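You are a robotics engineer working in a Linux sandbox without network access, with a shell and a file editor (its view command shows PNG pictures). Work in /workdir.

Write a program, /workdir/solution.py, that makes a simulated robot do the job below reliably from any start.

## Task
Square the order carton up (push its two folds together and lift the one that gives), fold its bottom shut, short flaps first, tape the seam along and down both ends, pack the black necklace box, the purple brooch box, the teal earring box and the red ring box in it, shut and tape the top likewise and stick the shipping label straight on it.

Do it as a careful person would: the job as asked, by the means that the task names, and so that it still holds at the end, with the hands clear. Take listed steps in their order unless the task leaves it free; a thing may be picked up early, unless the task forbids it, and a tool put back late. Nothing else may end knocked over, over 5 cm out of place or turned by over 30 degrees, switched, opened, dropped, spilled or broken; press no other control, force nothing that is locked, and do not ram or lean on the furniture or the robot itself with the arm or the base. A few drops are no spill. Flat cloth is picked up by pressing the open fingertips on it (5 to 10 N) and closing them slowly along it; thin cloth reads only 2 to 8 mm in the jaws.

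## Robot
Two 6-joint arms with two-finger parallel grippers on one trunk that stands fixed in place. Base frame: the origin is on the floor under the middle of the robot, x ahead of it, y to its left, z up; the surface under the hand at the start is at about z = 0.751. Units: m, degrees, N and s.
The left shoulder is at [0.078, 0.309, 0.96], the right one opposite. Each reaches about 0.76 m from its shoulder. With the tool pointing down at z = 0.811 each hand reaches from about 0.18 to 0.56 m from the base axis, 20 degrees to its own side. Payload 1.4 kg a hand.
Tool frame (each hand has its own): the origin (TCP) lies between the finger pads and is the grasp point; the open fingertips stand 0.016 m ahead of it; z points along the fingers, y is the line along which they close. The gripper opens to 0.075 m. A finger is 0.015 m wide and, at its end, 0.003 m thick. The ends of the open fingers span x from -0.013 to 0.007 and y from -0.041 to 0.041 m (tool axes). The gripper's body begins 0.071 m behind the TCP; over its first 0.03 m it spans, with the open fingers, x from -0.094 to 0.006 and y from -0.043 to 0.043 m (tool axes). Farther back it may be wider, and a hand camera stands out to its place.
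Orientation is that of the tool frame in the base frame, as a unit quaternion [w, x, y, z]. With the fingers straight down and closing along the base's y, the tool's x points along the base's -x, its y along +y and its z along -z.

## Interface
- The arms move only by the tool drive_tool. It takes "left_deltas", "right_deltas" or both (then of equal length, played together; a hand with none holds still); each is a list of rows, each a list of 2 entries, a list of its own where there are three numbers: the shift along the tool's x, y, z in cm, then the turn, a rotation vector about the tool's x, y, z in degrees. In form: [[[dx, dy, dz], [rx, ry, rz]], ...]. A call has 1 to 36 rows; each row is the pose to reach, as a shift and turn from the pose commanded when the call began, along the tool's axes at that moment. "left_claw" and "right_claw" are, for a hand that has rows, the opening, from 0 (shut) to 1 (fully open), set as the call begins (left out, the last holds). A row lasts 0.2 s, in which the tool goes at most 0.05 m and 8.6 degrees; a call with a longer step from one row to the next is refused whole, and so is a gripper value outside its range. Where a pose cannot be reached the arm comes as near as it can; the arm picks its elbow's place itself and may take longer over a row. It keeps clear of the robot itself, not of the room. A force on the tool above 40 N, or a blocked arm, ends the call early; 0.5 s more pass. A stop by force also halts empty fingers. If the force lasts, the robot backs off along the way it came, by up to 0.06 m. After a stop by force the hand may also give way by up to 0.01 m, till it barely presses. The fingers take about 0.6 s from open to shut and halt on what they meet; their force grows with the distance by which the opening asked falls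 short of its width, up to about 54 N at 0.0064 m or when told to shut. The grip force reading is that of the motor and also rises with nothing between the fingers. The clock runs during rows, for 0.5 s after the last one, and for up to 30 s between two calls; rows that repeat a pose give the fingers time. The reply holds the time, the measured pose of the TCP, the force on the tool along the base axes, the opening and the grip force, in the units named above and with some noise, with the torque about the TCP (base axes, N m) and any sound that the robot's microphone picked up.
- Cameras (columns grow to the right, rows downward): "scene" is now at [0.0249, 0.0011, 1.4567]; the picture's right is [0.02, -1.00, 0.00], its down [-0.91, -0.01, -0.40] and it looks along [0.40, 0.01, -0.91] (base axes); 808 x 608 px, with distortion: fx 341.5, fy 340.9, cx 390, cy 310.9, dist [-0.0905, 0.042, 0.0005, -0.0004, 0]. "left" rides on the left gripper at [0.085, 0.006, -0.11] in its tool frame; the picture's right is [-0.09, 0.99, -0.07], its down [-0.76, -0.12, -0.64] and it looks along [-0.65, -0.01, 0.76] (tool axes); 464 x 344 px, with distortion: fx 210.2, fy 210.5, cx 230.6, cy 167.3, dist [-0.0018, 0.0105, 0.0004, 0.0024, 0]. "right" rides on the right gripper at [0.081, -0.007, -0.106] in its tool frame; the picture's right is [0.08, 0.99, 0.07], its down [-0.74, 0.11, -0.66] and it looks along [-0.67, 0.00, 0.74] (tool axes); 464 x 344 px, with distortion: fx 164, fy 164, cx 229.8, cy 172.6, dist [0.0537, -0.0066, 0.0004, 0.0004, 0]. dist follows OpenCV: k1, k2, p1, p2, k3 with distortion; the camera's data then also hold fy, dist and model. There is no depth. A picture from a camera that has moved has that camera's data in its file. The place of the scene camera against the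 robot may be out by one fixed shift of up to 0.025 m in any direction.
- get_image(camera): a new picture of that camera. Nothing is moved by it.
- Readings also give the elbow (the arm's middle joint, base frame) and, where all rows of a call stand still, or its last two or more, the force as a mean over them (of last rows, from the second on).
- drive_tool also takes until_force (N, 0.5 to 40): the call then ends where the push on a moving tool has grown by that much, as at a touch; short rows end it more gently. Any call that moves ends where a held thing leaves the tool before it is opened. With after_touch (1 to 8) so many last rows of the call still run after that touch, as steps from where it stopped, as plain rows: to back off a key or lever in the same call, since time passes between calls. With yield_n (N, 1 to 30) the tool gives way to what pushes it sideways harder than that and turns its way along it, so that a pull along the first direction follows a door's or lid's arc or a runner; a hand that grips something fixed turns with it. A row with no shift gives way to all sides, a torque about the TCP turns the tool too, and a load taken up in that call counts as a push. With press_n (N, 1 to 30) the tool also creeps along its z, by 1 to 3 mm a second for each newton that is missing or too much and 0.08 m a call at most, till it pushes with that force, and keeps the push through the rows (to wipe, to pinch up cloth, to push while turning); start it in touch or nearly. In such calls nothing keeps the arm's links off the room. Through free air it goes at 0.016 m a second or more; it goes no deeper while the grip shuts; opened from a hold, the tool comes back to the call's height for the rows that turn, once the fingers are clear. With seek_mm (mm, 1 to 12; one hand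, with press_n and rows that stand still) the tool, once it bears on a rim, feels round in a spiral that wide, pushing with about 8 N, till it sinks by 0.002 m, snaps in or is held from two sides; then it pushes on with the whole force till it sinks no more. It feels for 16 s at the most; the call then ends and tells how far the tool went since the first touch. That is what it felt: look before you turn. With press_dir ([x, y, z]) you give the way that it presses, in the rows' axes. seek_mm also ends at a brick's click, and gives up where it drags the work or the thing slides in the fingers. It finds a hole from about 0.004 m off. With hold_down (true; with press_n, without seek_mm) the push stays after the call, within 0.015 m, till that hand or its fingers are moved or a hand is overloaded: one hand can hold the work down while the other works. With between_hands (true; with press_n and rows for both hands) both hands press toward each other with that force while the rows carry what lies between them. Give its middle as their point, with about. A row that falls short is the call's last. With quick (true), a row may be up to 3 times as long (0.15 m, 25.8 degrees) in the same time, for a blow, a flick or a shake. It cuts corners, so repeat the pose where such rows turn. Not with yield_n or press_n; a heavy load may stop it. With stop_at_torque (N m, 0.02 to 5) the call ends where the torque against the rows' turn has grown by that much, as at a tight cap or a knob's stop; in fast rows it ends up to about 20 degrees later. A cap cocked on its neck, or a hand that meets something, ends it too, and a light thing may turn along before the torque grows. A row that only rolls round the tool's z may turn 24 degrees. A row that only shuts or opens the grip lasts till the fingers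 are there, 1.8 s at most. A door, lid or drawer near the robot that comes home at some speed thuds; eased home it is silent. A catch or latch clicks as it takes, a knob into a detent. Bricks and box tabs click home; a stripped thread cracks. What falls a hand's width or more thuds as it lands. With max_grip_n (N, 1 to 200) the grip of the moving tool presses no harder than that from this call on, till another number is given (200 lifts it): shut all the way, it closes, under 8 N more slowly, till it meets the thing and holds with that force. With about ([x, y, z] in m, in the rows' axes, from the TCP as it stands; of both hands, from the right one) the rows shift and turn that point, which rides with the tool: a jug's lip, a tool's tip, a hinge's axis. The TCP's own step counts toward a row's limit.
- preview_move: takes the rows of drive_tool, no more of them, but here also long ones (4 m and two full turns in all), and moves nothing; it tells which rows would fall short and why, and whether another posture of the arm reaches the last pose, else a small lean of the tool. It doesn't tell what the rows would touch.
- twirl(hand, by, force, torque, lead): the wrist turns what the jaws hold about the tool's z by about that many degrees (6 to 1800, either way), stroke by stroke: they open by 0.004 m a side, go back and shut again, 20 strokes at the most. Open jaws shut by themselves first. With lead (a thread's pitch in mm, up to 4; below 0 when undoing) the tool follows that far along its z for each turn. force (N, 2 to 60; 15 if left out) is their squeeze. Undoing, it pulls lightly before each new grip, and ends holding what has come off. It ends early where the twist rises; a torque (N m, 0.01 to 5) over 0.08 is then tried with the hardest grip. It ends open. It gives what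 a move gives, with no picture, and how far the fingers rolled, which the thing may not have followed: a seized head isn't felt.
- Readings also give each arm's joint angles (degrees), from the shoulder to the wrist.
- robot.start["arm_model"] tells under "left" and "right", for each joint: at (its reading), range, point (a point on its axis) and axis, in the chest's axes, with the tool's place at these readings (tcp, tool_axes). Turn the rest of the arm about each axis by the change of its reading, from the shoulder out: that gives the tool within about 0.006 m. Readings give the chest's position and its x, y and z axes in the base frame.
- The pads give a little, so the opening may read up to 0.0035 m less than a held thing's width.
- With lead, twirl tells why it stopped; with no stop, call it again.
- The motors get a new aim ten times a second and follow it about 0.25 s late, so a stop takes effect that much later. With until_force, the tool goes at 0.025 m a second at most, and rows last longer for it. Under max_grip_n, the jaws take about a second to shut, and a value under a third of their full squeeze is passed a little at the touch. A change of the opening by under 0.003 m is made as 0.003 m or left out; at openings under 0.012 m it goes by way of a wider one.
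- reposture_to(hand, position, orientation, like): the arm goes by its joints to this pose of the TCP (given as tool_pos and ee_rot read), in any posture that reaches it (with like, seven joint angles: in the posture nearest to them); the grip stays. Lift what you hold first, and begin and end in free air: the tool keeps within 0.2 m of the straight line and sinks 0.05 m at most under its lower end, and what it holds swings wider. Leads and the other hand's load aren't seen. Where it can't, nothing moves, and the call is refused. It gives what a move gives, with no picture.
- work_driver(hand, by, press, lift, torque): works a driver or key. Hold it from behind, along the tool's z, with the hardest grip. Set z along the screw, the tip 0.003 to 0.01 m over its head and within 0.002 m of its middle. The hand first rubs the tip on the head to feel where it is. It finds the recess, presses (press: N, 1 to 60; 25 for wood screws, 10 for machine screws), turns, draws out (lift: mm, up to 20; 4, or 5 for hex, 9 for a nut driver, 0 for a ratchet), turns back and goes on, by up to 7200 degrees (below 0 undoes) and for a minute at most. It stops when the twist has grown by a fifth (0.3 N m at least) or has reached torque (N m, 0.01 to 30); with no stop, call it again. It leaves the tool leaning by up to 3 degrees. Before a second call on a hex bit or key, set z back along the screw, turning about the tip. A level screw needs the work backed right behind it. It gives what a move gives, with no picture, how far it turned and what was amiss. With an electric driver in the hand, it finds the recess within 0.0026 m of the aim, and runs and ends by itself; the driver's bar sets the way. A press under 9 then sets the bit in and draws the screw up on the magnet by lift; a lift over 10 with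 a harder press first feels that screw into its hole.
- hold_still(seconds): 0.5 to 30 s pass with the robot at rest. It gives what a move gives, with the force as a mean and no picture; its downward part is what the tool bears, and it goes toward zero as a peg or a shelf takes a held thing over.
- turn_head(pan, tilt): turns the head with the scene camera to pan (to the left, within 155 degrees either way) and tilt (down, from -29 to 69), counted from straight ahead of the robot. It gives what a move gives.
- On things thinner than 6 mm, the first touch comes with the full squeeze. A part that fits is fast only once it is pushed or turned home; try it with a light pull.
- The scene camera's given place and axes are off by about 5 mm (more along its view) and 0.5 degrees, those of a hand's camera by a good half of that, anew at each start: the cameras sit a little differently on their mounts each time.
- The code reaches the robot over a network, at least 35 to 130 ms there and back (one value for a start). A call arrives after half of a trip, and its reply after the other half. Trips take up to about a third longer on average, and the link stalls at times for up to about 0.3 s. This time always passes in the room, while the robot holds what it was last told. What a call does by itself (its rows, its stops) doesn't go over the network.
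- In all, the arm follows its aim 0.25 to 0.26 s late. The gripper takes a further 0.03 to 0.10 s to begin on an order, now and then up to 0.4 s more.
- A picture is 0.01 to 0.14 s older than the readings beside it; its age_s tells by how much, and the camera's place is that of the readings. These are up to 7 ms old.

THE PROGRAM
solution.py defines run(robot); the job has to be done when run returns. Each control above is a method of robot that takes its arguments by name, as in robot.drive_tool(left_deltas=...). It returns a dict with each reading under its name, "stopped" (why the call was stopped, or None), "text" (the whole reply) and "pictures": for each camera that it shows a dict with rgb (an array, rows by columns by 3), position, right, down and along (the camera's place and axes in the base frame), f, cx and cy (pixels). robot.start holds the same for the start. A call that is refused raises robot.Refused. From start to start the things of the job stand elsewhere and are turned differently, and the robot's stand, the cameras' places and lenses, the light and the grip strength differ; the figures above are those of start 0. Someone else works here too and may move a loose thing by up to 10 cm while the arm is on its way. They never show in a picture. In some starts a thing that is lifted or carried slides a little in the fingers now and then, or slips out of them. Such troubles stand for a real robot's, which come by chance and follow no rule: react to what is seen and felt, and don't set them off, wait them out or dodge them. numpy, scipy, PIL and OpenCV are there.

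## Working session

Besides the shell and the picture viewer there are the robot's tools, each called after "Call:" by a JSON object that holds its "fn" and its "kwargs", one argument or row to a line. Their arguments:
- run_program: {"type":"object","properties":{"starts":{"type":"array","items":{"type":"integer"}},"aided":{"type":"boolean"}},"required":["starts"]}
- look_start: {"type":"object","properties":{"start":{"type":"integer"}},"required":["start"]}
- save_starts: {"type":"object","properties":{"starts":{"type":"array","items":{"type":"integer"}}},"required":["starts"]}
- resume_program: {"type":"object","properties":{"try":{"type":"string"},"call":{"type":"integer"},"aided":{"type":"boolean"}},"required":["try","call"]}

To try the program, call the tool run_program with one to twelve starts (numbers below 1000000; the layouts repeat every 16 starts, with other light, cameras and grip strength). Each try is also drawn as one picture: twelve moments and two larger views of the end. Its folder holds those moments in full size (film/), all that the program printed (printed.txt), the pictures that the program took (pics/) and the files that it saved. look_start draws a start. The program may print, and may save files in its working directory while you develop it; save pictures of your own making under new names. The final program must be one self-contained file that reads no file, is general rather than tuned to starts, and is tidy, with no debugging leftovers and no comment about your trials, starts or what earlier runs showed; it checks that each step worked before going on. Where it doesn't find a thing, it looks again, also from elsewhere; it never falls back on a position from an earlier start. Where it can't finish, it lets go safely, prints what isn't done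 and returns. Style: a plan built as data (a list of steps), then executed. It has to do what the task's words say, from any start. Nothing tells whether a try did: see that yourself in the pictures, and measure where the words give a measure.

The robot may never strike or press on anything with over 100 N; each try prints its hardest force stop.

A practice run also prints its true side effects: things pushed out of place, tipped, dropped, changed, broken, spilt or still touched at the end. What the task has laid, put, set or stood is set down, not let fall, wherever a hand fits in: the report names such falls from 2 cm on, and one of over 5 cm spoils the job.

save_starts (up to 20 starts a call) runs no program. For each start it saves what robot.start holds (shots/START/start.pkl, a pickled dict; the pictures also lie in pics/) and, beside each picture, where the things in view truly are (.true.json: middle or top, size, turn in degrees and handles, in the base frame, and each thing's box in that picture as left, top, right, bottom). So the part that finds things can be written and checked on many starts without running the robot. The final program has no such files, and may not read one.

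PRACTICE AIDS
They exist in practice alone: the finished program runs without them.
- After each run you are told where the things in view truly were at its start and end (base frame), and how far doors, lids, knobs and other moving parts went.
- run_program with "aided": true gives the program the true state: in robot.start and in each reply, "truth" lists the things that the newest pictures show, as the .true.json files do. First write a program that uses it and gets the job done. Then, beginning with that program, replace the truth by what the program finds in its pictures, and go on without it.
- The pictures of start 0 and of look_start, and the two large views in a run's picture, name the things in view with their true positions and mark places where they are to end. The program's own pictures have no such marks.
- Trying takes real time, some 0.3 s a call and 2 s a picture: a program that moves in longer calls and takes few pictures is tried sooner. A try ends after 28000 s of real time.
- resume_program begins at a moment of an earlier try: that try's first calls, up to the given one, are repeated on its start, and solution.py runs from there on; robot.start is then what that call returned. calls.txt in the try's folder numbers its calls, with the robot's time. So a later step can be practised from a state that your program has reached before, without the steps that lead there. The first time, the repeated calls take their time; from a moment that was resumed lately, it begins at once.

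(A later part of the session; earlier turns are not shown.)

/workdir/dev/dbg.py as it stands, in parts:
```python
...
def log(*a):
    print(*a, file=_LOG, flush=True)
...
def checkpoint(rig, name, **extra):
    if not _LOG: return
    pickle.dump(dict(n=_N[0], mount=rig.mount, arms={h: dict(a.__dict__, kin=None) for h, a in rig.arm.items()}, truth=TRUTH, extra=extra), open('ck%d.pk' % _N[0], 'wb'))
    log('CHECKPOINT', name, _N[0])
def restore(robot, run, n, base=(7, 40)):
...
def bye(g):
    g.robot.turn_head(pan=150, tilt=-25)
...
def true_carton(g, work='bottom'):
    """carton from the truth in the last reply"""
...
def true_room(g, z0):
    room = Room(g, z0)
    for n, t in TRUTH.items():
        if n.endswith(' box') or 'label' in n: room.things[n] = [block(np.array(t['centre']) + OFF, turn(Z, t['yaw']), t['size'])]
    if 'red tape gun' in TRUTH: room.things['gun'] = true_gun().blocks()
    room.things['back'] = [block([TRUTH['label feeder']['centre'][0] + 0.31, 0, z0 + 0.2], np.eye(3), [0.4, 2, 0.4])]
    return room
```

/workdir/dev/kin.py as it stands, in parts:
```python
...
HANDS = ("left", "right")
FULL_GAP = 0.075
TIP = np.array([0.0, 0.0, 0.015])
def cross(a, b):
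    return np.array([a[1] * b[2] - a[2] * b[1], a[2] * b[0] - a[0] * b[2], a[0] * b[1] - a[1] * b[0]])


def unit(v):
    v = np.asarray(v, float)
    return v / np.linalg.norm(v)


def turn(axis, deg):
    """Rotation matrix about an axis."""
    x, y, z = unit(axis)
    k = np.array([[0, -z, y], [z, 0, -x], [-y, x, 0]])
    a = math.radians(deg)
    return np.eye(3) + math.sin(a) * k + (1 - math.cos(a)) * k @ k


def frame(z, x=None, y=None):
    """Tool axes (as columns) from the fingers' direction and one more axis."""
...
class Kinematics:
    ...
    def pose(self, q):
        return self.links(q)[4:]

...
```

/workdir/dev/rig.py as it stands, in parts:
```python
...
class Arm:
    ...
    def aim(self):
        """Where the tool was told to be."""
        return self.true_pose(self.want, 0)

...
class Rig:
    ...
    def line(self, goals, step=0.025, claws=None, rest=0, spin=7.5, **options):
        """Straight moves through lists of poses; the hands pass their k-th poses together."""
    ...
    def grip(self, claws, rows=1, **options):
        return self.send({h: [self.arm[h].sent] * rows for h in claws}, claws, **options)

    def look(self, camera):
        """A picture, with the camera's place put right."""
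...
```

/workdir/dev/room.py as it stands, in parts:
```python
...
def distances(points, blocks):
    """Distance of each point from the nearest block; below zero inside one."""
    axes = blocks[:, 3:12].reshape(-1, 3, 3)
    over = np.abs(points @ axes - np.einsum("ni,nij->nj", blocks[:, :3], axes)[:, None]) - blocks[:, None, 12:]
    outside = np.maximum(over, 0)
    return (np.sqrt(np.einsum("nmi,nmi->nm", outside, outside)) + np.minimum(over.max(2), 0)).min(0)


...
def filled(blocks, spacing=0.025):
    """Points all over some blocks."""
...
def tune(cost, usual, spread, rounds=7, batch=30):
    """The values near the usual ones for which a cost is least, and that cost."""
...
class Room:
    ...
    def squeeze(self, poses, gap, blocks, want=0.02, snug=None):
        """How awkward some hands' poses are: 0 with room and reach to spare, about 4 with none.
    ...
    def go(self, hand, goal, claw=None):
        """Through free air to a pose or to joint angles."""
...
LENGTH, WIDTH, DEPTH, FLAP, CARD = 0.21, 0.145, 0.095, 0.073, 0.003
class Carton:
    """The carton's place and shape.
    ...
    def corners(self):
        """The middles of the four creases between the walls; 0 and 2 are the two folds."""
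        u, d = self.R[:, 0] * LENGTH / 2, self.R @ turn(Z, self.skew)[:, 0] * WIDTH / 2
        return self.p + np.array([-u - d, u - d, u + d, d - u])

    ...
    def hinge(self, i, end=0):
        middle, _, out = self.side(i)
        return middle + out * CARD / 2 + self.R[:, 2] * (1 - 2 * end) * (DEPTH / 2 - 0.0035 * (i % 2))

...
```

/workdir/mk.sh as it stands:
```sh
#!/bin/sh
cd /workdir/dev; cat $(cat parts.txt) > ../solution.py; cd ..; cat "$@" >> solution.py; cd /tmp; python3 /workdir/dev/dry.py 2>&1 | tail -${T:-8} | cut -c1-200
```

```bash
cd /workdir && cat dev/cam.py dev/calib.py dev/lib.py dev/dry.py dev/exp11.py sh.py
```

```text
class View:
    """One picture with its lens and its place."""

    def __init__(self, pic):
        self.rgb = np.ascontiguousarray(pic["rgb"], np.uint8)
        self.p = np.array(pic["position"], float)
        u, _, vt = np.linalg.svd(np.column_stack([pic["right"], pic["down"], pic["along"]]))
        self.R = u @ vt
        self.given = self.p, self.R
        self.f = np.array([pic["f"], pic.get("fy", pic["f"])], float)
        self.c = np.array([pic["cx"], pic["cy"]], float)
        self.dist = np.array(pic.get("dist", np.zeros(5)), float)

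    def project(self, points):
        """Pixels of points; those behind or far beside the camera land far outside the picture."""
        local = (np.asarray(points, float) - self.p) @ self.R
        depth = np.maximum(local[..., 2], 1e-3)
        x, y = local[..., 0] / depth, local[..., 1] / depth
        k1, k2, p1, p2, k3 = self.dist
        r2 = np.minimum(x * x + y * y, 3.5)
        s = 1 + r2 * (k1 + r2 * (k2 + r2 * k3))
        a, b = np.clip(x, -2, 2), np.clip(y, -2, 2)
        return np.stack([x * s + 2 * p1 * a * b + p2 * (r2 + 2 * a * a),
                         y * s + p1 * (r2 + 2 * b * b) + 2 * p2 * a * b], -1) * self.f + self.c

    def rays(self, pixels):
        pixels = np.asarray(pixels, float)
        K = np.array([[self.f[0], 0, self.c[0]], [0, self.f[1], self.c[1]], [0, 0, 1]])
        n = cv2.undistortPointsIter(pixels.reshape(-1, 1, 2), K, self.dist, None, None, (cv2.TERM_CRITERIA_COUNT, 25, 0))
        return (np.c_[n.reshape(-1, 2), np.ones(len(n))] @ self.R.T).reshape(pixels.shape[:-1] + (3,))

    def on_level(self, pixels, z):
        d = self.rays(pixels)
        return self.p + d * ((z - self.p[2]) / d[..., 2:])

    def inside(self, pixels, border=2):
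        h, w = self.rgb.shape[:2]
        return ((pixels[..., 0] >= border) & (pixels[..., 0] < w - 1 - border)
                & (pixels[..., 1] >= border) & (pixels[..., 1] < h - 1 - border))


def sample(image, pixels):
    """Image values between the pixels."""
    grid = np.asarray(pixels, np.float32)
    flat = grid.reshape(-1, grid.shape[-2], 2)
    return cv2.remap(image, flat, None, cv2.INTER_LINEAR, borderMode=cv2.BORDER_REPLICATE).reshape(grid.shape[:-1] + image.shape[2:])


def colour_planes(view):
    """The picture as lightness and two colour differences, which shadows change little."""
    if not hasattr(view, "planes"):
        r, g, b = np.log(cv2.GaussianBlur(view.rgb.astype(np.float32), (0, 0), 0.6) + 12).transpose(2, 0, 1)
        view.planes = np.dstack([0.3 * r + 0.5 * g + 0.2 * b, r - g, (r + g) / 2 - b])
    return view.planes


def strung(segments, counts=None, spacing=0.005):
    """Points along segments (n x 2 x 3), their directions, and how many each segment got."""
    segments = np.asarray(segments, float)
    runs = segments[:, 1] - segments[:, 0]
    lengths = np.linalg.norm(runs, axis=1)
    if counts is None:
        counts = np.maximum(1, np.round(lengths / spacing)).astype(int)
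    owner = np.repeat(np.arange(len(counts)), counts)
    share = (np.arange(len(owner)) - np.repeat(np.cumsum(counts) - counts, counts) + 0.5) / counts[owner]
    return segments[owner, 0] + share[:, None] * runs[owner], (runs / lengths[:, None])[owner], counts


def edge_profile(view, points, directions, reach, mix):
    """How sharply the picture changes across the expected edges, within reach pixels of them."""
    pixels = view.project(points)
    along = view.project(points + 1e-4 * directions) - pixels
    along /= np.linalg.norm(along, axis=1, keepdims=True) + 1e-12
    normal = along[:, ::-1] * [1, -1]
    offsets = np.arange(-reach - 1, reach + 1.1, 0.5)
    strip = pixels[:, None] + offsets[:, None] * normal[:, None]
    values = sum(sample(colour_planes(view), strip + s * along[:, None]) for s in (-1.2, 0, 1.2)) / 3
    return pixels, normal, offsets[2:-2], np.linalg.norm((values[:, 4:] - values[:, :-4]) * mix, axis=2)


def fit_edges(views, model, x, spread, reaches=(6, 4, 3, 2, 2), seen=None, mix=(1, 2, 2), faint=0.05, spacing=0.005):
    """Move a wire model onto the pictures' edges.

    model(x, view) gives the segments, seen(x, view, points) which points of them show.
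    Returns the parameters and the share of visible points that lie on an edge.
    """
    x, spread = np.array(x, float), np.array(spread, float)
    first, share = x.copy(), 0.0
    for reach in reaches:
        slopes, misses, weights = [], [], []
        for view in views:
            points, directions, counts = strung(model(x, view), spacing=spacing)
            pixels, normal, offsets, strength = edge_profile(view, points, directions, reach, mix)
            rows = np.arange(len(points))
            inner = strength[:, 1:-1]
            peaks = np.where((inner >= strength[:, :-2]) & (inner >= strength[:, 2:]), inner, 0)
            k = (np.sqrt(peaks) * np.exp(-0.5 * (offsets[1:-1] / reach) ** 2)).argmax(1)
            low, top, high = strength[rows, k], strength[rows, k + 1], strength[rows, k + 2]
            shown = view.inside(pixels) & (seen(x, view, points) if seen else True)
            moved = [view.project(strung(model(x + 0.01 * e, view), counts)[0]) - pixels for e in np.diag(spread)]
            slopes.append(100 * np.sum(np.array(moved) * normal, 2).T[shown])
            misses.append((offsets[k + 1] + np.clip(0.25 * (high - low) / (2 * top - low - high + 1e-9), -0.25, 0.25))[shown])
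            weights.append(np.clip(peaks[rows, k] / faint - 1, 0, 1)[shown])
        slope, miss, weight = np.vstack(slopes), np.concatenate(misses), np.concatenate(weights)
        step = np.zeros(len(x))
        for scale in (reach, reach / 2, reach / 3, reach / 4):
            w = weight / (1 + ((miss - slope @ step) / scale) ** 2) ** 2 / 2
            step = np.linalg.solve((slope.T * w) @ slope + np.eye(len(x)), (slope.T * w) @ miss - (x - first) / spread)
        x += step * spread
        share = float(np.sum(weight * (np.abs(miss - slope @ step) < 1)) / max(len(miss), 12))
    return x, share


# ---------------------------------------------------------------- self-calibration

MIRROR = np.array([-1, 1, 1, 1, -1, -1])
SURVEY = np.array([[15, 25, 66, 80, 6, 6], [-17, 25, 55, 82, 14, -60], [8, 8, 98, 52, -12, -80],
                   [27, -15, 138, 20, -22, -23], [37, -4, 116, 35, -29, 15], [11, 38, 58, 82, -2, 87],
                   [-14, 12, 100, 42, 35, 80], [-32, 0, 142, 4, 59, 50], [-32, 0, 108, 45, 32, -20]], float)
ASIDE = np.array([-70.0, 8, 90, 75, 0, 0])


def both(q):
    return {"left": q * MIRROR, "right": q}


def features(view):
    """Directions (camera axes) and descriptors of the picture's spots, the gripper left out."""
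    spots, words = cv2.SIFT_create(1500, contrastThreshold=0.015).detectAndCompute(cv2.cvtColor(view.rgb, cv2.COLOR_RGB2GRAY), None)
    rays = view.rays(np.array([s.pt for s in spots]) - 0.25)
    rays /= np.linalg.norm(rays, axis=1, keepdims=True)
    return rays @ view.R, np.sqrt(words / words.sum(1, keepdims=True))


def skew(a, b, base):
    """Angle by which two rays from the ends of a base line miss each other."""
    spread = np.sum(np.cross(a, base) ** 2 + np.cross(b, base) ** 2, -1)
    return np.sum(np.cross(a, b) * base, -1) / np.sqrt(spread + 1e-12)


def match_views(views):
    found = [features(v) for v in views]
    pairs = []
    for i, j in zip(*np.triu_indices(len(views), 1)):
        alike = found[i][1] @ found[j][1].T
        own, other = np.arange(len(alike)), alike.argmax(1)
        best, mutual = alike[own, other].copy(), alike.argmax(0)[other] == own
        alike[own, other] = 0
        keep = mutual & (1 - best < 0.65 * (1 - alike.max(1)))
        a, b = found[i][0][keep], found[j][0][other[keep]]
        ra, rb, base = a @ views[i].R.T, b @ views[j].R.T, unit(views[j].p - views[i].p)
        keep = (np.abs(skew(ra, rb, base)) < 0.1) & (ra @ base > rb @ base - 0.1)
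        if views[i].camera == views[j].camera:
            keep &= np.linalg.norm(a - b, axis=1) > 0.02
        if keep.sum() > 3:
            pairs.append(np.c_[np.tile([i, j], (keep.sum(), 1)), a[keep], b[keep]])
    pairs = np.vstack(pairs)
    return pairs[:, 0].astype(int), pairs[:, 1].astype(int), pairs[:, 2:5], pairs[:, 5:]


def calibrate(rig, views):
    """Find the joints' zero errors and the cameras' seats that make all pictures agree.

    Returns the points of the room that the pictures have in common.
    """
    i, j, a, b = match_views(views)
    seat = [0.002] * 3 + [0.25] * 3
    zero = [0.4, 0.4, 0.4, 2.5, 2.5, 3.0]
    spread = np.array(zero + seat + zero + seat + [0.01] * 3 + [0.6] * 3 + [0.003] * 6)
    slack = np.tile([0.0004] * 3 + [0.07] * 3, len(views))
    shared, size = len(spread), len(spread) + len(slack)

    def places(x):
        errors = (x[:shared] * spread).reshape(6, 6)
        for k, h in enumerate(HANDS):
            rig.arm[h].set_errors(errors[2 * k], errors[5, 3 * k:3 * k + 3])
            rig.mount[h] = errors[2 * k + 1]
        rig.mount["scene"] = errors[4]
        for v in views:
            rig.correct(v)
        return np.array([np.r_[v.p, rotvec(v.R @ v.given[1].T)] for v in views]) + (x[shared:] * slack).reshape(-1, 6)

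    given = np.array([v.given[1] for v in views])

    def lines(first, second):
        return (np.einsum("nij,nj->ni", (from_rotvec(first[:, 3:]) @ given)[i], a),
                np.einsum("nij,nj->ni", (from_rotvec(second[:, 3:]) @ given)[j], b), second[j, :3] - first[i, :3])

    x, nudges = np.zeros(size), 1e-5 * np.eye(6)
    cells = np.repeat(np.arange(len(i)), 12), (np.c_[i, j].repeat(6, 1) * 6 + np.arange(12) % 6).ravel()
    for k, scale in enumerate([0.05, 0.03, 0.03, 0.02, 0.012, 0.008, 0.005, 0.005, 0.003, 0.003] + [0.002] * 20):
        if k in (0, 10):
            moved = np.stack([(places(x + 0.01 * e) - places(x - 0.01 * e)).ravel() / 0.02 for e in np.eye(size)[:shared]], 1)
            chain = np.c_[moved, np.diag(slack)]
        at = places(x)
        miss = skew(*lines(at, at))
        slope = np.stack([skew(*lines(at + e, at)) for e in nudges] + [skew(*lines(at, at + e)) for e in nudges], 1)
        weight = 1 / (1 + (miss / scale) ** 2) / scale
        slope = csr_matrix((((slope - miss[:, None]) * 1e5 * weight[:, None]).ravel(), cells), shape=(len(i), len(slack)))
        x -= np.linalg.solve(chain.T @ (slope.T @ slope).toarray() @ chain + np.eye(size), chain.T @ (slope.T @ (weight * miss)) + x)
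    at = places(x)
    rig.debug = x[shared:].reshape(-1, 6), slope, at
    ra, rb, base = lines(at, at)
    across = np.cross(ra, rb)
    good = (np.abs(skew(ra, rb, base)) < 0.003) & (np.linalg.norm(across, axis=1) > 0.3)
    reach = np.sum(np.cross(base, rb) * across, 1) / (np.sum(across ** 2, 1) + 1e-12)
    return (at[i, :3] + ra * reach[:, None])[good & (reach > 0.1)]


def table_height(points):
    """The level at which most points near the robot lie."""
    z = points[(points[:, 0] > 0.2) & (points[:, 0] < 0.75) & (np.abs(points[:, 1]) < 0.6), 2]
    levels = np.arange(0.725, 0.775, 0.0002)
    return levels[np.exp(-0.5 * ((z[:, None] - levels) / 0.0012) ** 2).sum(0).argmax()]


def survey(rig):
    views = []
    rig.take(rig.robot.turn_head(pan=-12, tilt=58))
    for q in SURVEY:
        rig.swing(both(q))
        rig.take(rig.robot.hold_still(seconds=0.5))
        views += [rig.look(h) for h in HANDS]
    rig.swing(both(ASIDE))
    views.append(rig.look("scene"))
    return views, calibrate(rig, views)
# offline helper: loads the dev pieces into one namespace
import os, pickle, json, glob, sys
for _f in open('/workdir/dev/parts.txt').read().split():
    exec(compile(open('/workdir/dev/'+_f).read(), '/workdir/dev/'+_f, 'exec'))
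def draw(im, view, segs, col=(0,255,0), sc=1):
    for a,b in segs:
        px=view.project(np.linspace(a,b,12))
        if np.abs(px).max()<3000: cv2.polylines(im,[np.round(((px+0.5)*sc-0.5)*16).astype(np.int32)],False,col,1,cv2.LINE_AA,4)
def big(view, sc=1):
    return cv2.resize(view.rgb,None,fx=sc,fy=sc,interpolation=cv2.INTER_CUBIC)
def sheet(ims, cols, name):
    h=max(i.shape[0] for i in ims); w=max(i.shape[1] for i in ims)
    M=np.zeros((h*((len(ims)+cols-1)//cols),w*cols,3),np.uint8)
    for k,i in enumerate(ims):
        if i.ndim==2: i=np.dstack([i]*3)
        M[k//cols*h:k//cols*h+i.shape[0],k%cols*w:k%cols*w+i.shape[1]]=i
    cv2.imwrite('/workdir/v/'+name+'.png',M[...,::-1])
def loop(P): return [(P[i],P[(i+1)%len(P)]) for i in range(len(P))]
def truth_of(s):
    d={}
    for k in (s%16,s%16+16):
      for c in ['scene','left','right']:
        for t in json.load(open(f'/workdir/shots/{k}/pics/000_{c}.true.json'))['things']: d[t['name']]=t
    return d
def load(f): return pickle.load(open(f,'rb'))
def rundir(n): return glob.glob('/workdir/runs/%03d_*'%n)[0]
def loadview(run,name):
    f=rundir(run)+'/'+name; d=load(f+'.pkl'); v=View.__new__(View); v.__dict__.update(d['view']); v.rgb=np.ascontiguousarray(cv2.imread(f+'.png')[...,::-1]); v.name=name
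    v.truth={t['name']:t for t in d['truth'] or []}; v.arms={}
    for h in HANDS:
        a=Arm.__new__(Arm); a.__dict__.update(d['arms'][h]); a.kin=Kinematics(h); v.arms[h]=a
    return v
def viewnames(run): return sorted((os.path.basename(f)[:-4] for f in glob.glob(rundir(run)+'/[0-9]*[lrs].pkl')),key=lambda s:int(s[:-1]))
def loadcalls(run):
    out=[]
    with open(rundir(run)+'/calls.pkl','rb') as f:
        while True:
            try: out.append(pickle.load(f))
            except EOFError: return out
class FakeRobot:
    class Refused(Exception): pass
    def __init__(s,n=0): s.start=load(f'/workdir/shots/{n}/start.pkl')
def ortho(v, o, e1, e2, r1, r2, res=0.0003):
    A,B=np.meshgrid(np.arange(r1[0],r1[1],res), np.arange(r2[1],r2[0],-res))
    px=v.project(o+A[...,None]*e1+B[...,None]*e2).astype(np.float32)
    im=cv2.remap(v.rgb,px,None,cv2.INTER_CUBIC)
    im=(255*(im/255.)**0.7).astype(np.uint8)
    for a in np.arange(math.ceil(r1[0]*100),r1[1]*100):
        for b in np.arange(math.ceil(r2[0]*100),r2[1]*100):
            p=(int((a/100-r1[0])/res),int((r2[1]-b/100)/res)); cv2.circle(im,p,2 if a%5==0 and b%5==0 else 1,(0,255,0) if a%5==0 or b%5==0 else (0,160,255),-1)
            if a%5==0 and b%5==0: cv2.putText(im,'%d,%d'%(a,b),p,0,0.4,(255,255,255))
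    return im
# dry run of solution.py on a purely kinematic robot
import sys, pickle, runpy, numpy as np
S = runpy.run_path('/workdir/solution.py'); globals().update({k: v for k, v in S.items() if not k.startswith('__')})
class Dry:
    DRY = 1
    class Refused(Exception): pass
    def __init__(s, n):
        s.start = pickle.load(open(f'/workdir/shots/{n}/start.pkl', 'rb')); s.kin = {h: Kinematics(h) for h in HANDS}
        s.pose = {h: s.kin[h].pose(s.kin[h].from_reading(s.start['arm_model'][h]['at'])) for h in HANDS}; s.gap = dict(left=.075, right=.075); s.t = 0; s.truth = []; s.n = 0
    def adopt(s, rig, truth):
        s.pose = {h: a.sent for h, a in rig.arm.items()}; s.truth = list(truth.values())
    def reply(s):
        r = dict(s.start, stopped=None, text='', clock=s.t, truth=s.truth); s.n += 1
        for h in HANDS:
            q = s.kin[h].joints(*s.pose[h]); d = s.kin[h].side
            r[h + '_joint angles'] = [-d * q[0], q[1], 0, q[2], q[3], d * q[4] + 90, -d * q[5]]; r[h + '_finger_gap'] = s.gap[h]
        return r
    def drive_tool(s, **k):
        for h in HANDS:
            if h + '_deltas' in k:
                rows = k[h + '_deltas']; assert 1 <= len(rows) <= 36; p, R = s.pose[h]; last = p, R; m = 3 if k.get('quick') else 1
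                for d, r in rows:
                    new = p + R @ d / 100, R @ from_rotvec(r); a, b = apart(last, new); last = new
                    if a > .05 * m or b > 8.6 * m: raise s.Refused('step too long')
                s.pose[h] = last
                if h + '_claw' in k: s.gap[h] = k[h + '_claw'] * .075
        s.t += .5 + .2 * len(rows); return s.reply()
    def hold_still(s, seconds): s.t += seconds; return s.reply()
    def get_image(s, camera): return s.reply()
    def turn_head(s, pan, tilt): return s.reply()
    def reposture_to(s, hand, position, orientation, like=None): s.pose[hand] = np.array(position), from_quat(orientation); return s.reply()
r = Dry(int(sys.argv[1]) if len(sys.argv) > 1 else 3); run(r); print('dry ok: %d calls, %.0f s' % (r.n, r.t))

def run(robot):
    g, ex = restore(robot, 7, 40); z0 = ex['z0']
    L, Rr = g.arm['left'], g.arm['right']
    g.look('scene')
    tip = np.array([0.007, 0, 0.015])
    A, u, v = folds(z0)
    RL = turn(v, -19) @ frame(-Z, x=-v); RR = turn(v, -8) @ frame(-Z, x=-u)
    pl = A - RL @ [0, -0.003, 0.015]; pr = A + 0.355 * u - RR @ tip
    g.swing({'left': (pl - 0.012 * u + 0.12 * Z, RL), 'right': (pr + 0.012 * u + 0.12 * Z, RR)}, claws={'left': 0., 'right': 0.6})
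    g.line({'left': (pl - 0.01 * u + 0.012 * Z, RL), 'right': (pr + 0.01 * u + 0.012 * Z, RR)}, step=0.015)
    g.line({'left': (pl - 0.007 * u + 0.0 * Z, RL), 'right': (pr + 0.007 * u + 0.001 * Z, RR)}, step=0.005, push={'left': -6 * Z})
    o = pr - 0.008 * u + 0.001 * Z
    g.line({'right': (o, RR)}, step=0.005, rest=1)
    g.line({'left': L.aim, 'right': Rr.aim}, rest=4, push={'left': 5 * u - 6 * Z, 'right': -7 * u})
    g.line({'left': L.aim, 'right': (o + 0.012 * Z, RR)}, step=0.002, push={'left': 14 * u - 6 * Z, 'right': -17 * u})
    g.line({'left': L.aim, 'right': (o + 0.024 * Z - 0.003 * u, RR)}, step=0.003)
    def arc(a, r=0.145, drop=0.004):
        R = turn(v, -8 - max(0, a - 40) * 0.35) @ frame(-Z, x=-u)
        return o + RR @ tip - R @ tip - 0.145 * u + turn(-v, a) @ u * r - drop * Z, R
    def stop(a):
        R = turn(v, -a) @ frame(-Z, x=-v); return A - 0.007 * u - R @ [0, -0.003, 0.015] + 0.003 * Z, R
    g.line({'left': [stop(20), stop(21)], 'right': [arc(15), arc(20)]}, step=0.006, push={'left': 7 * u - 6 * Z, 'right': -9 * u})
    g.line({'left': [stop(a) for a in (23, 25, 27, 29)], 'right': [arc(a, drop=0.008) for a in range(25, 41, 5)]}, step=0.013, push={'left': 3 * u - 4 * Z, 'right': -4 * u - Z})
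    g.line({'left': [stop(a) for a in np.linspace(30, 40, 10)], 'right': [arc(a, drop=0.012) for a in range(45, 91, 5)]}, step=0.013, push={'left': 1 * u - 3 * Z, 'right': -2 * u - 1 * Z})
    g.line({'left': L.aim, 'right': [arc(a, drop=0.012) for a in range(90, 24, -5)]}, step=0.008, push={'left': 0 * Z, 'right': 0 * u})
    g.line({'left': [(L.aim[0] - 0.02 * u + 0.01 * Z, L.aim[1]), (L.aim[0] - 0.05 * u + 0.12 * Z, L.aim[1])], 'right': (Rr.aim[0] + 0.05 * u + 0.1 * Z, Rr.aim[1])})
    g.swing({'right': np.array([-30., 0, 100, 60, 0, 0])})
    g.look('scene'); checkpoint(g, 'opened', z0=z0)
    A, u, v = folds(z0)
    P = piv('back bottom flap') - 0.055 * v - 0.03 * u
    zt = unit(v + 1.0 * u); R = frame(zt, x=-u)
    log(L.margin((P, R)), L.margin((P - 0.06 * zt, R)))
    g.swing({'left': [(P - 0.07 * zt + 0.1 * Z, R), (P - 0.06 * zt, R)]}, claws={'left': 0.45})
    g.look('left')
    g.line({'left': (P, R)}, step=0.012); g.grip({'left': 0})
    g.look('scene')
    u2 = turn(Z, -20) @ X; M = np.column_stack([u2, -Z, np.cross(u2, -Z)]) @ np.array([u, v, Z])
    P2 = np.array([0.42, -0.1, z0 + 0.2225])
    g.line({'left': [(P + 0.12 * Z, R), (P2 + 0.06 * Z, M @ R)]})
    g.look('scene')
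    g.line({'left': (P2, M @ R)}, step=0.01)
    g.look('scene'); checkpoint(g, 'standing', z0=z0)
    bye(g)
#!/usr/bin/env python3
# ./sh.py run cols scale name[:x0,y0,x1,y1][:r] ...   -> v/m.png
import sys, glob, cv2, numpy as np
run, cols, sc = sys.argv[1], int(sys.argv[2]), float(sys.argv[3])
d = sorted(glob.glob('/workdir/runs/*'))[-1] if run == '-' else glob.glob('/workdir/runs/%03d_*' % int(run))[0]
ims = []
for a in sys.argv[4:]:
    p = a.split(':')
    for f in sorted(glob.glob(d + '/' + p[0] + '.png')):
        im = cv2.imread(f)
        for o in p[1:]:
            if o == 'r': im = im[::-1, ::-1]
            else: x0, y0, x1, y1 = map(int, o.split(',')); im = im[y0:y1, x0:x1]
        im = cv2.resize(im, None, fx=sc, fy=sc, interpolation=cv2.INTER_CUBIC if sc > 1 else cv2.INTER_AREA)
        cv2.putText(im, f.split('/')[-1][:-4], (3, 14), 0, 0.5, (0, 255, 255), 1); ims.append(im)
h = max(i.shape[0] for i in ims); w = max(i.shape[1] for i in ims)
M = np.zeros((h * ((len(ims) + cols - 1) // cols), w * cols, 3), np.uint8)
for k, i in enumerate(ims): M[k // cols * h:k // cols * h + i.shape[0], k % cols * w:k % cols * w + i.shape[1]] = i
cv2.imwrite('/workdir/v/m.png', M); print(M.shape)
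```

View /workdir/start0/pics/000_scene.png

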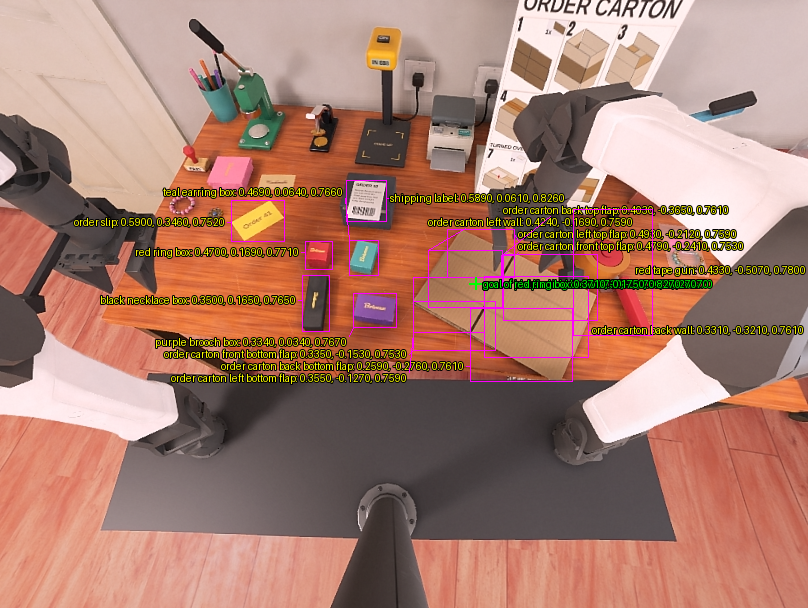

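Call:
{"fn": "resume_program", "kwargs": {
  "try": "017_start3",
  "call": 55,
  "aided": true
}}

```text
start 3: the program ran to its end; ended at 83 s after 10 calls; force stops 0; side effects: none; picture: runs/020_start3/film.png
truly, at the start (base frame, m): order carton middle [0.466, -0.13, 0.746], turned -87.0 degrees; black necklace box middle [0.392, 0.201, 0.759], turned -120.0 degrees; order carton inside top [0.424, -0.132, 0.82], turned -87.0 degrees; purple brooch box middle [0.351, 0.082, 0.761], turned -90.0 degrees; teal earring box middle [0.457, 0.096, 0.76], turned -101.0 degrees; red ring box middle [0.498, 0.204, 0.765], turned -83.0 degrees; shipping label middle [0.595, 0.101, 0.82], turned -95.0 degrees; order carton left bottom flap middle [0.384, -0.101, 0.752], turned to 0.0 degrees (shut 90.0, open 0.0); order carton front bottom flap middle [0.382, -0.133, 0.746], turned to 0.0 degrees (shut 90.0, open 0.0); order carton left wall middle [0.465, -0.097, 0.752], turned to 2.0 degrees (shut 90.0, open 0.0); order carton back bottom flap middle [0.389, -0.278, 0.755], turned to 0.0 degrees (shut 90.0, open 0.0); order carton back wall middle [0.473, -0.274, 0.755], turned to 178.0 degrees (shut 90.0, open 0.0); order carton left top flap middle [0.545, -0.093, 0.752], turned to 0.0 degrees (shut 90.0, open 0.0); order carton front top flap middle [0.55, -0.126, 0.746], turned to 0.0 degrees (shut 90.0, open 0.0); order carton back top flap middle [0.557, -0.271, 0.755], turned to 0.0 degrees (shut 90.0, open 0.0); label feeder middle [0.621, 0.098, 0.782], turned -95.0 degrees
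truly, at the end (base frame, m): order carton middle [0.362, -0.204, 0.865], turned -44.0 degrees; order carton inside top [0.414, -0.151, 0.908], turned -44.0 degrees; purple brooch box middle [0.351, 0.082, 0.761], turned -90.0 degrees; teal earring box middle [0.457, 0.096, 0.76], turned -101.0 degrees; shipping label middle [0.592, 0.126, 0.82], turned -123.0 degrees; order carton back bottom flap middle [0.508, -0.218, 0.95], turned to 0.6 degrees (shut 90.0, open 0.0); order carton front bottom flap middle [0.363, -0.204, 0.95], turned to 0.3 degrees (shut 90.0, open 0.0); order carton left bottom flap middle [0.361, -0.136, 0.946], turned to -0.0 degrees (shut 90.0, open 0.0); order carton right bottom flap middle [0.51, -0.287, 0.946], turned to -1.4 degrees (shut 90.0, open 0.0); order carton back wall middle [0.509, -0.218, 0.865], turned to 142.2 degrees (shut 90.0, open 0.0); order carton left wall middle [0.361, -0.136, 0.865], turned to 37.8 degrees (shut 90.0, open 0.0); order carton right wall middle [0.51, -0.286, 0.865], turned to 37.8 degrees (shut 90.0, open 0.0); order carton back top flap middle [0.508, -0.218, 0.781], turned to 0.3 degrees (shut 90.0, open 0.0); order carton left top flap middle [0.361, -0.135, 0.785], turned to -0.6 degrees (shut 90.0, open 0.0); order carton right top flap middle [0.51, -0.285, 0.785], turned to 1.3 degrees (shut 90.0, open 0.0); order carton front top flap middle [0.363, -0.203, 0.781], turned to 1.4 degrees (shut 90.0, open 0.0)
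truly, parts that move: order carton left bottom flap turns from 90 (shut) to 0 (open) degrees: 0 at the start, 0 to 0 on the way, -0 at the end; order carton front bottom flap turns from 90 (shut) to 0 (open) degrees: 0 at the start, 0 to 0.4 on the way, 0.3 at the end; order carton left wall turns from 90 (shut) to 0 (open) degrees: 2 at the start, 2 to 38.4 on the way, 37.8 at the end; order carton back bottom flap turns from 90 (shut) to 0 (open) degrees: 0 at the start, -4.5 to 3.3 on the way, 0.6 at the end; order carton back wall turns from 90 (shut) to 0 (open) degrees: 178 at the start, 141.6 to 178 on the way, 142.2 at the end; order carton left top flap turns from 90 (shut) to 0 (open) degrees: 0 at the start, -0.6 to 0 on the way, -0.6 at the end; order carton front top flap turns from 90 (shut) to 0 (open) degrees: 0 at the start, 0 to 1.4 on the way, 1.4 at the end; order carton back top flap turns from 90 (shut) to 0 (open) degrees: 0 at the start, -0.2 to 0.3 on the way, 0.3 at the end
```

```bash
cd /workdir && ./lg 30
```

```text
/workdir/runs/020_start3/
stand [ -0.001  61.468  25.683   0.436  -0.19  -44.605] 0.038746733595378835
tool z [ 0.469 -0.77  -0.433] [-67.816  51.953  99.295 -39.404   6.964  86.125] [-49.43   49.16   54.778  10.467   2.923  -2.18 ]
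#56 t=67 l[334 -202 827] e[-1 -1 0] f[-1 -1 1] g34.0  C[0.465,-0.115,0.746] y-87 t0 label[0.592,0.126,0.82] y-123 t0 lw=33
#57 t=69 l[357 -239 826] e[-2 0 -1] f[-4 6 4] g34.0  
#58 t=70 l[358 -240 837] e[-1 -1 -2] f[2 -7 -4] g2.0  C[0.47,-0.097,0.8] y-94 t23 kbf=-4 lw=27 rtf=1.5
PIC 059s 
#60 t=74 l[505 -201 1002] e[-2 1 -10] f[-9 10 -5] g2.0  C[0.367,-0.19,0.88] y-45 t87 kbf=-2.3 lw=38 rtf=1.3
#61 t=75 l[507 -202 980] e[0 0 8] f[7 -9 6] g2.0  C[0.364,-0.192,0.87] y-45 t93 kbf=3.3 lw=37 rbf=-1.4
#62 t=76 l[505 -202 976] e[-1 0 4] f[4 -5 2] g30.0  C[0.362,-0.204,0.865] y-44 t90 kbf=1 lw=38
#63 t=77 l[477 -169 996] e[1 2 0] f[7 -7 3] g30.0  ltf=-1
29.741109371185303
PIC 064s 
CHECKPOINT standing 64
walls [-26.965  17.61    0.005 -89.757  45.639   0.025] 25.915749915327357
33.70774579048157
```

```bash
cd /workdir && ./sh.py - 2 1 '059s:100,50,700,500' '064s:100,50,700,500'
```

```text
(450, 1200, 3)
```

View /workdir/v/m.png

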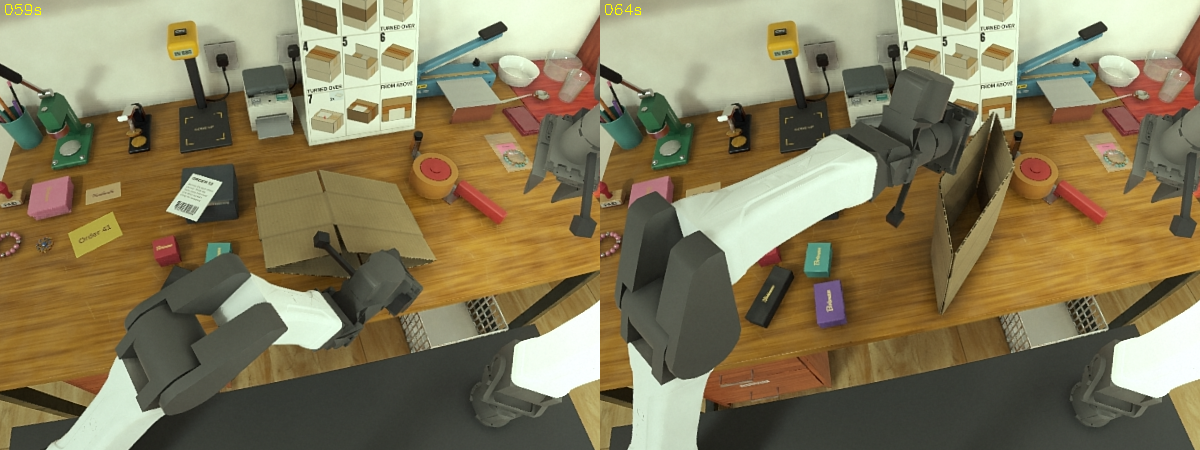

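```bash
cd /workdir
cat > dev/exp15.py <<'E'

def set_walls(g, room, c, top):
    L, Rr = g.arm['left'], g.arm['right']; z0 = room.level
    held = c.R.T @ (L.pose[0] - c.hinge(2)), c.R.T @ L.pose[1]
    yaw0 = math.degrees(math.atan2(c.R[1, 0], c.R[0, 0]))
    def poses(m, x, sign, back=0):
        s, b, lean = x[:3]
        R = m.R @ turn(X, lean) @ frame(turn(Y, -b) @ -Z, x=sign * X)
        return {'left': (m.hinge(2) + m.R @ held[0], m.R @ held[1]), 'right': (m.hinge(0) + m.R @ [s, 0, FLAP - 0.012 + back], R)}
    def states(x):
        return [Carton([x[3], x[4], z0 + 0.135], turn(Z, x[5] + x[6] * (th - 90) / 55), th) for th in (c.skew, 90, top)]
    blocks = room.blocks(['carton']); rest = room.blocks(['carton', 'table'])
    best = []
    for sign in (1, -1):
        def cost(x):
            ms = states(x)
            return (sum(room.squeeze(poses(m, x, sign), 0.003, blocks) + 4 * max(0, 1 - distances(filled(m.blocks()[8:], 0.05), rest).min() / 0.03) ** 2 for m in ms)
                    + room.squeeze(poses(ms[0], x, sign, 0.04), {'left': 0.003, 'right': 0.04}, blocks))
        best.append((*tune(cost, [0.06, 0, 5, 0.42, -0.2, -70, -15], [0.015, 30, 4, 0.03, 0.03, 15, 10]), sign)); log(best[-1])
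    x, k, sign = min(best, key=lambda b: b[1])
    ms = states(x)
    g.line({'left': poses(ms[0], x, sign)['left']})
    m = true_carton(g); room.things['carton'] = m.blocks(); log(m.p, m.skew, ms[0].p)
    room.go('right', poses(m, x, sign, 0.045)['right'], 0.5)
    g.line({'right': poses(m, x, sign)['right']}, step=0.015); g.grip({'right': 0})
    g.look('scene')
    def sweep(ths, dz=0):
        ps = [poses(Carton([x[3], x[4], z0 + 0.135 + dz], turn(Z, x[5] + x[6] * (th - 90) / 55), th), x, sign) for th in ths]
        g.line({h: [p[h] for p in ps] for h in HANDS})
    sweep(np.linspace(m.skew, top, 14)); g.look('scene')
    sweep(np.linspace(top, 90, 7)); sweep([90], -0.016)
    g.grip({'left': 0.3, 'right': 0.3})
    g.line({h: (g.arm[h].aim[0] + 0.05 * Z, g.arm[h].aim[1]) for h in HANDS})
def run(robot):
    g, ex = restore(robot, 20, 61); z0 = ex['z0']
    room = true_room(g, z0); c = true_carton(g); room.things['carton'] = c.blocks()
    set_walls(g, room, c, 143)
    g.look('scene'); checkpoint(g, 'square', z0=z0)
    bye(g)
E
./mk.sh dev/exp15.py
```

```text
(array([  0.075, -61.263,  10.067,   0.391,  -0.134, -94.431, -13.195]), np.float64(0.6761883305765011), 1)
(array([  0.079, -33.478,  10.488,   0.393,  -0.15 , -91.356, -13.797]), np.float64(0.06588560488208839), -1)
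[ 0.47  -0.188  0.849] 37.30000000000001 [ 0.393 -0.15   0.878]
dry ok: 13 calls, 13 s
```

Call:
{"fn": "resume_program", "kwargs": {
  "try": "020_start3",
  "call": 61,
  "aided": true
}}

```text
start 3: the program crashed; ended at 94 s after 10 calls; force stops 0; side effects: order carton back bottom is still touched; picture: runs/021_start3/film.png
truly, at the start (base frame, m): order carton middle [0.466, -0.13, 0.746], turned -87.0 degrees; black necklace box middle [0.392, 0.201, 0.759], turned -120.0 degrees; order carton inside top [0.424, -0.132, 0.82], turned -87.0 degrees; purple brooch box middle [0.351, 0.082, 0.761], turned -90.0 degrees; teal earring box middle [0.457, 0.096, 0.76], turned -101.0 degrees; red ring box middle [0.498, 0.204, 0.765], turned -83.0 degrees; shipping label middle [0.595, 0.101, 0.82], turned -95.0 degrees; order carton left bottom flap middle [0.384, -0.101, 0.752], turned to 0.0 degrees (shut 90.0, open 0.0); order carton front bottom flap middle [0.382, -0.133, 0.746], turned to 0.0 degrees (shut 90.0, open 0.0); order carton left wall middle [0.465, -0.097, 0.752], turned to 2.0 degrees (shut 90.0, open 0.0); order carton back bottom flap middle [0.389, -0.278, 0.755], turned to 0.0 degrees (shut 90.0, open 0.0); order carton back wall middle [0.473, -0.274, 0.755], turned to 178.0 degrees (shut 90.0, open 0.0); order carton left top flap middle [0.545, -0.093, 0.752], turned to 0.0 degrees (shut 90.0, open 0.0); order carton front top flap middle [0.55, -0.126, 0.746], turned to 0.0 degrees (shut 90.0, open 0.0); order carton back top flap middle [0.557, -0.271, 0.755], turned to 0.0 degrees (shut 90.0, open 0.0); label feeder middle [0.621, 0.098, 0.782], turned -95.0 degrees
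truly, at the end (base frame, m): order carton middle [0.421, -0.019, 0.865], turned -95.0 degrees; black necklace box middle [0.392, 0.201, 0.759], turned -120.0 degrees; order carton inside top [0.494, -0.025, 0.908], turned -95.0 degrees; purple brooch box middle [0.351, 0.082, 0.761], turned -90.0 degrees; teal earring box middle [0.477, 0.132, 0.76], turned -145.0 degrees; red ring box middle [0.498, 0.204, 0.765], turned -83.0 degrees; shipping label middle [0.592, 0.126, 0.82], turned -123.0 degrees; order carton back bottom flap middle [0.503, -0.139, 0.951], turned to 1.6 degrees (shut 90.0, open 0.0); order carton right bottom flap middle [0.452, -0.184, 0.947], turned to -0.3 degrees (shut 90.0, open 0.0); order carton back wall middle [0.505, -0.139, 0.867], turned to 141.4 degrees (shut 90.0, open 0.0); order carton right wall middle [0.453, -0.185, 0.866], turned to 38.6 degrees (shut 90.0, open 0.0); order carton front bottom flap middle [0.419, -0.019, 0.95], turned to -1.2 degrees (shut 90.0, open 0.0); order carton left bottom flap middle [0.472, 0.027, 0.947], turned to 0.0 degrees (shut 90.0, open 0.0); order carton back top flap middle [0.506, -0.139, 0.782], turned to 0.7 degrees (shut 90.0, open 0.0); order carton left wall middle [0.473, 0.027, 0.866], turned to 38.6 degrees (shut 90.0, open 0.0); order carton right top flap middle [0.455, -0.184, 0.785], turned to 1.1 degrees (shut 90.0, open 0.0)
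truly, parts that move: order carton left bottom flap turns from 90 (shut) to 0 (open) degrees: 0 at the start, 0 to 0 on the way, 0 at the end; order carton front bottom flap turns from 90 (shut) to 0 (open) degrees: 0 at the start, -9.5 to 1 on the way, -1.2 at the end; order carton left wall turns from 90 (shut) to 0 (open) degrees: 2 at the start, 2 to 43 on the way, 38.6 at the end; order carton back bottom flap turns from 90 (shut) to 0 (open) degrees: 0 at the start, -4.5 to 3.3 on the way, 1.6 at the end; order carton back wall turns from 90 (shut) to 0 (open) degrees: 178 at the start, 137 to 178 on the way, 141.4 at the end; order carton left top flap turns from 90 (shut) to 0 (open) degrees: 0 at the start, 0 to 0 on the way, 0 at the end; order carton front top flap turns from 90 (shut) to 0 (open) degrees: 0 at the start, 0 to 0.1 on the way, 0.1 at the end; order carton back top flap turns from 90 (shut) to 0 (open) degrees: 0 at the start, -0.2 to 0.7 on the way, 0.7 at the end
Traceback (most recent call last):
  File "solution.py", line 1022, in run
    set_walls(g, room, c, 143)
    ~~~~~~~~~^^^^^^^^^^^^^^^^^
  File "solution.py", line 1018, in set_walls
    g.line({h: (g.arm[h].aim[0] + 0.05 * Z, g.arm[h].aim[1]) for h in HANDS})
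    ~~~~~~^^^^^^^^^^^^^^^^^^^^^^^^^^^^^^^^^^^^^^^^^^^^^^^^^^^^^^^^^^^^^^^^^^^
  File "solution.py", line 307, in line
    paths[h] += [self.arm[h].joints(blend(at[h], to[h], (i + 1) / n)) for i in range(n)]
                 ~~~~~~~~~~~~~~~~~~^^^^^^^^^^^^^^^^^^^^^^^^^^^^^^^^^^
  File "solution.py", line 212, in joints
    raise Trouble(f"the {self.hand} arm is too short for a move")
<run_path>.Trouble: the left arm is too short for a move
```

```bash
cd /workdir && ./lg 30; ./sh.py - 3 0.8 '0*s:100,50,700,500'
```

```text
/workdir/runs/021_start3/
(array([  0.076, -47.266,  22.184,   0.383,  -0.145, -90.402, -18.49 ]), np.float64(2.496103782972407), 1)
(array([  0.08 , -74.046,  10.886,   0.419,  -0.131, -94.524,  -6.572]), np.float64(1.2271164340314435), -1)
#62 t=82 l[465 -187 984] e[-1 0 -7] f[-13 9 -6] g2.0  C[0.366,-0.085,0.867] y-88 t86 kbf=-1 ktf=1 label[0.592,0.126,0.82] y-123 t0 lw=43 rbf=-1.4 rtf=1.3
[ 0.415 -0.135  0.867] 43.0 [ 0.419 -0.131  0.878]
#63 t=84 r[354 -167 1018] e[0 0 2] f[-3 0 1] g37.0  C[0.377,-0.073,0.869] y-88 t85 lw=38 rbf=2.9
#64 t=86 r[360 -165 994] e[3 1 22] f[-2 0 8] g37.0  C[0.393,-0.062,0.868] y-88 t84 fbf=1 kbf=-2.1 lw=31 rbf=4 rtf=1.1
#65 t=86 r[361 -166 997] e[4 0 25] f[-2 1 8] g0.0  C[0.391,-0.062,0.867] y-89 t84 fbf=-10 kbf=-3.0 rbf=1.2
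PIC 066s 
#67 t=90 l[473 -82 985] e[-1 0 -6] f[9 -6 2] g2.0 r[349 -257 985] e[-1 0 -2] f[-2 3 1] g0.0  C[0.401,0.042,0.869] y-101 t86 fbf=-1.2 kbf=-1.2 lw=42
PIC 068s 
#69 t=92 l[491 -136 986] e[-1 1 -6] f[2 -1 -1] g2.0 r[338 -204 986] e[-1 0 -1] f[2 -3 -1] g0.0  C[0.408,-0.019,0.868] y-94 t85 kbf=-1.1
#70 t=93 l[495 -139 981] e[3 -2 6] f[12 -7 3] g2.0 r[339 -204 971] e[0 0 0] f[2 -3 0] g0.0  C[0.417,-0.02,0.866] y-94 t88 kbf=2.8 lw=39 rbf=0
#71 t=94 l[493 -137 979] e[1 0 3] f[0 0 -1] g22.0 r[339 -204 970] e[-1 0 -1] f[-1 1 1] g22.0  C[0.421,-0.019,0.865] y-95 t89 kbf=1.6
(360, 1440, 3)
```

View /workdir/v/m.png

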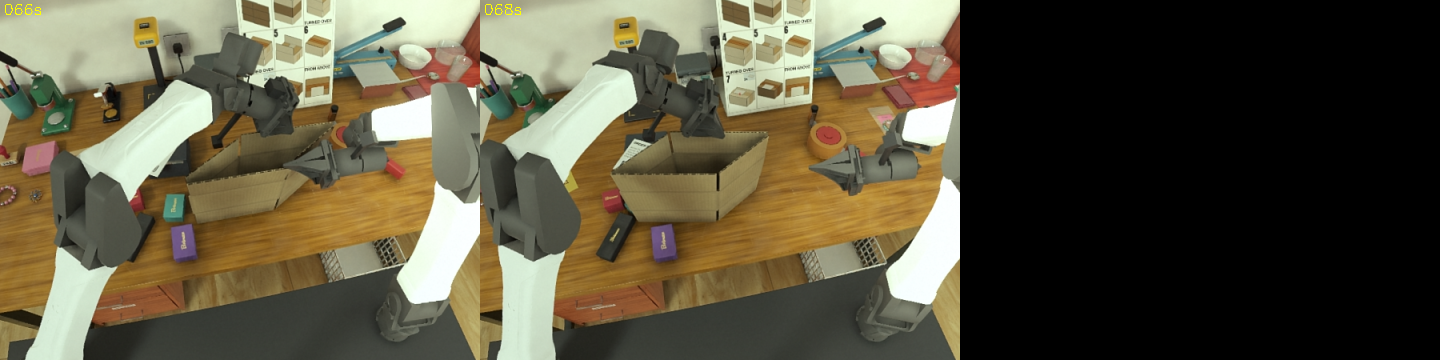

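```bash
cd /workdir && cat > dev/exp16.py <<'E'

def bearing(v): return math.degrees(math.atan2(v[1], v[0]))
def set_walls(g, room, c, top, place, yaw):
    GAP = 0.026
    def diag(th): return bearing([LENGTH + WIDTH * math.cos(math.radians(th)), WIDTH * math.sin(math.radians(th))])
    ang0 = bearing(c.R[:, 0]) + diag(c.skew)
    def state(th, ang, p): return Carton([*p[:2], c.p[2]], turn(Z, ang - diag(th)), th, c.flaps)
    def pose(m, h, x, sign, back=0):
        i = 2 * HANDS.index(h); k = m.corners(); d = unit(k[2 - i] - k[i])
        R = frame(-Z, x=sign * d); R = turn(Z, x[0]) @ turn(cross(d, Z), x[1]) @ turn(d, x[2]) @ R
        depth = GAP / 2 / math.tan(math.radians(m.skew / 2))
        return k[i] + (DEPTH / 2 + FLAP - 0.03) * Z + d * (depth - 0.008 - back) - R @ TIP, R
    blocks = room.blocks(['carton']); rest = room.blocks(['carton', 'table'])
    ang1 = yaw + diag(90)
    keys = [state(c.skew, ang0, c.p), state(90, ang1, place), state(top, ang1, place)]
    plan = {}
    for h in HANDS:
        opts = []
        for sign in (1, -1):
            r = [tune(lambda x: room.squeeze({h: pose(m, h, x, sign)}, GAP, blocks) + room.squeeze({h: pose(m, h, x, sign, 0.03)}, GAP, blocks), [0, (20 if sign > 0 else 50) + 15 * (m.skew > 100), 0], [10, 15 if sign > 0 else 8, 10], 4, 15) for m in keys]
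            opts.append((sum(k for _, k in r), sign, [x for x, _ in r])); log(h, opts[-1])
        plan[h] = min(opts)[1:]
    def at(s, back=0):
        f = lambda vals: np.array([np.interp(s, [0, 1, 2], v) for v in np.array(vals).T])
        th, ang, px, py = f([[c.skew, ang0, *c.p[:2]], [90, ang1, *place], [top, ang1, *place]])
        return {h: pose(state(th, ang, [px, py]), h, f(plan[h][1]), plan[h][0], back) for h in HANDS}
    log([round(room.squeeze(at(s), GAP, blocks), 1) for s in np.linspace(0, 2, 9)])
    for h in HANDS: room.go(h, at(0, 0.055)[h], GAP / FULL_GAP)
    def sweep(ss):
        ps = [at(s) for s in ss]; g.line({h: [p[h] for p in ps] for h in HANDS}, step=0.02)
    sweep([0]); g.look('scene'); sweep(np.linspace(0.1, 1, 10)); sweep(np.linspace(1.1, 2, 8)); g.look('scene'); sweep(np.linspace(2, 1, 8))
    g.line(at(1, 0.035))
def run(robot):
    g, ex = restore(robot, 20, 64); z0 = ex['z0']; g.look('scene')
    room = true_room(g, z0); c = true_carton(g); room.things['carton'] = c.blocks()
    set_walls(g, room, c, 143, [0.41, -0.19], -90)
    g.look('scene'); checkpoint(g, 'square', z0=z0)
    bye(g)
E
./mk.sh dev/exp16.py
```

```text
left (np.float64(0.0), 1, [array([26.915, 43.582, 16.31 ]), array([-41.573,  52.398, -22.761]), array([-55.364,  41.891,  -9.334])])
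left (np.float64(0.0), -1, [array([ 0., 50.,  0.]), array([ 0., 50.,  0.]), array([ 0., 65.,  0.])])
right (np.float64(0.04123089429045673), 1, [array([  3.788, -26.227, -14.941]), array([ -2.352,  -1.372, -12.204]), array([ -3.587,  13.182, -12.607])])
right (np.float64(0.0), -1, [array([-42.511,  44.725, -26.354]), array([-28.08 ,  48.351, -17.207]), array([-29.484,  61.113, -16.02 ])])
[0.0, 0.0, 0.0, 0.0, 0.0, 0.0, 0.0, 0.0, 0.0]
dry ok: 12 calls, 14 s
```

```bash
cd /workdir && sed -i 's/for sign in (1, -1):/for sign in [2 * HANDS.index(h) - 1]:/' dev/exp16.py && ./mk.sh dev/exp16.py
```

```text
left (np.float64(0.0), -1, [array([ 0., 50.,  0.]), array([ 0., 50.,  0.]), array([ 0., 65.,  0.])])
right (np.float64(0.04123089429045673), 1, [array([  3.788, -26.227, -14.941]), array([ -2.352,  -1.372, -12.204]), array([ -3.587,  13.182, -12.607])])
[0.0, 0.0, 0.0, 0.0, 0.0, 0.0, 0.0, 0.0, 0.0]
dry ok: 12 calls, 14 s
```

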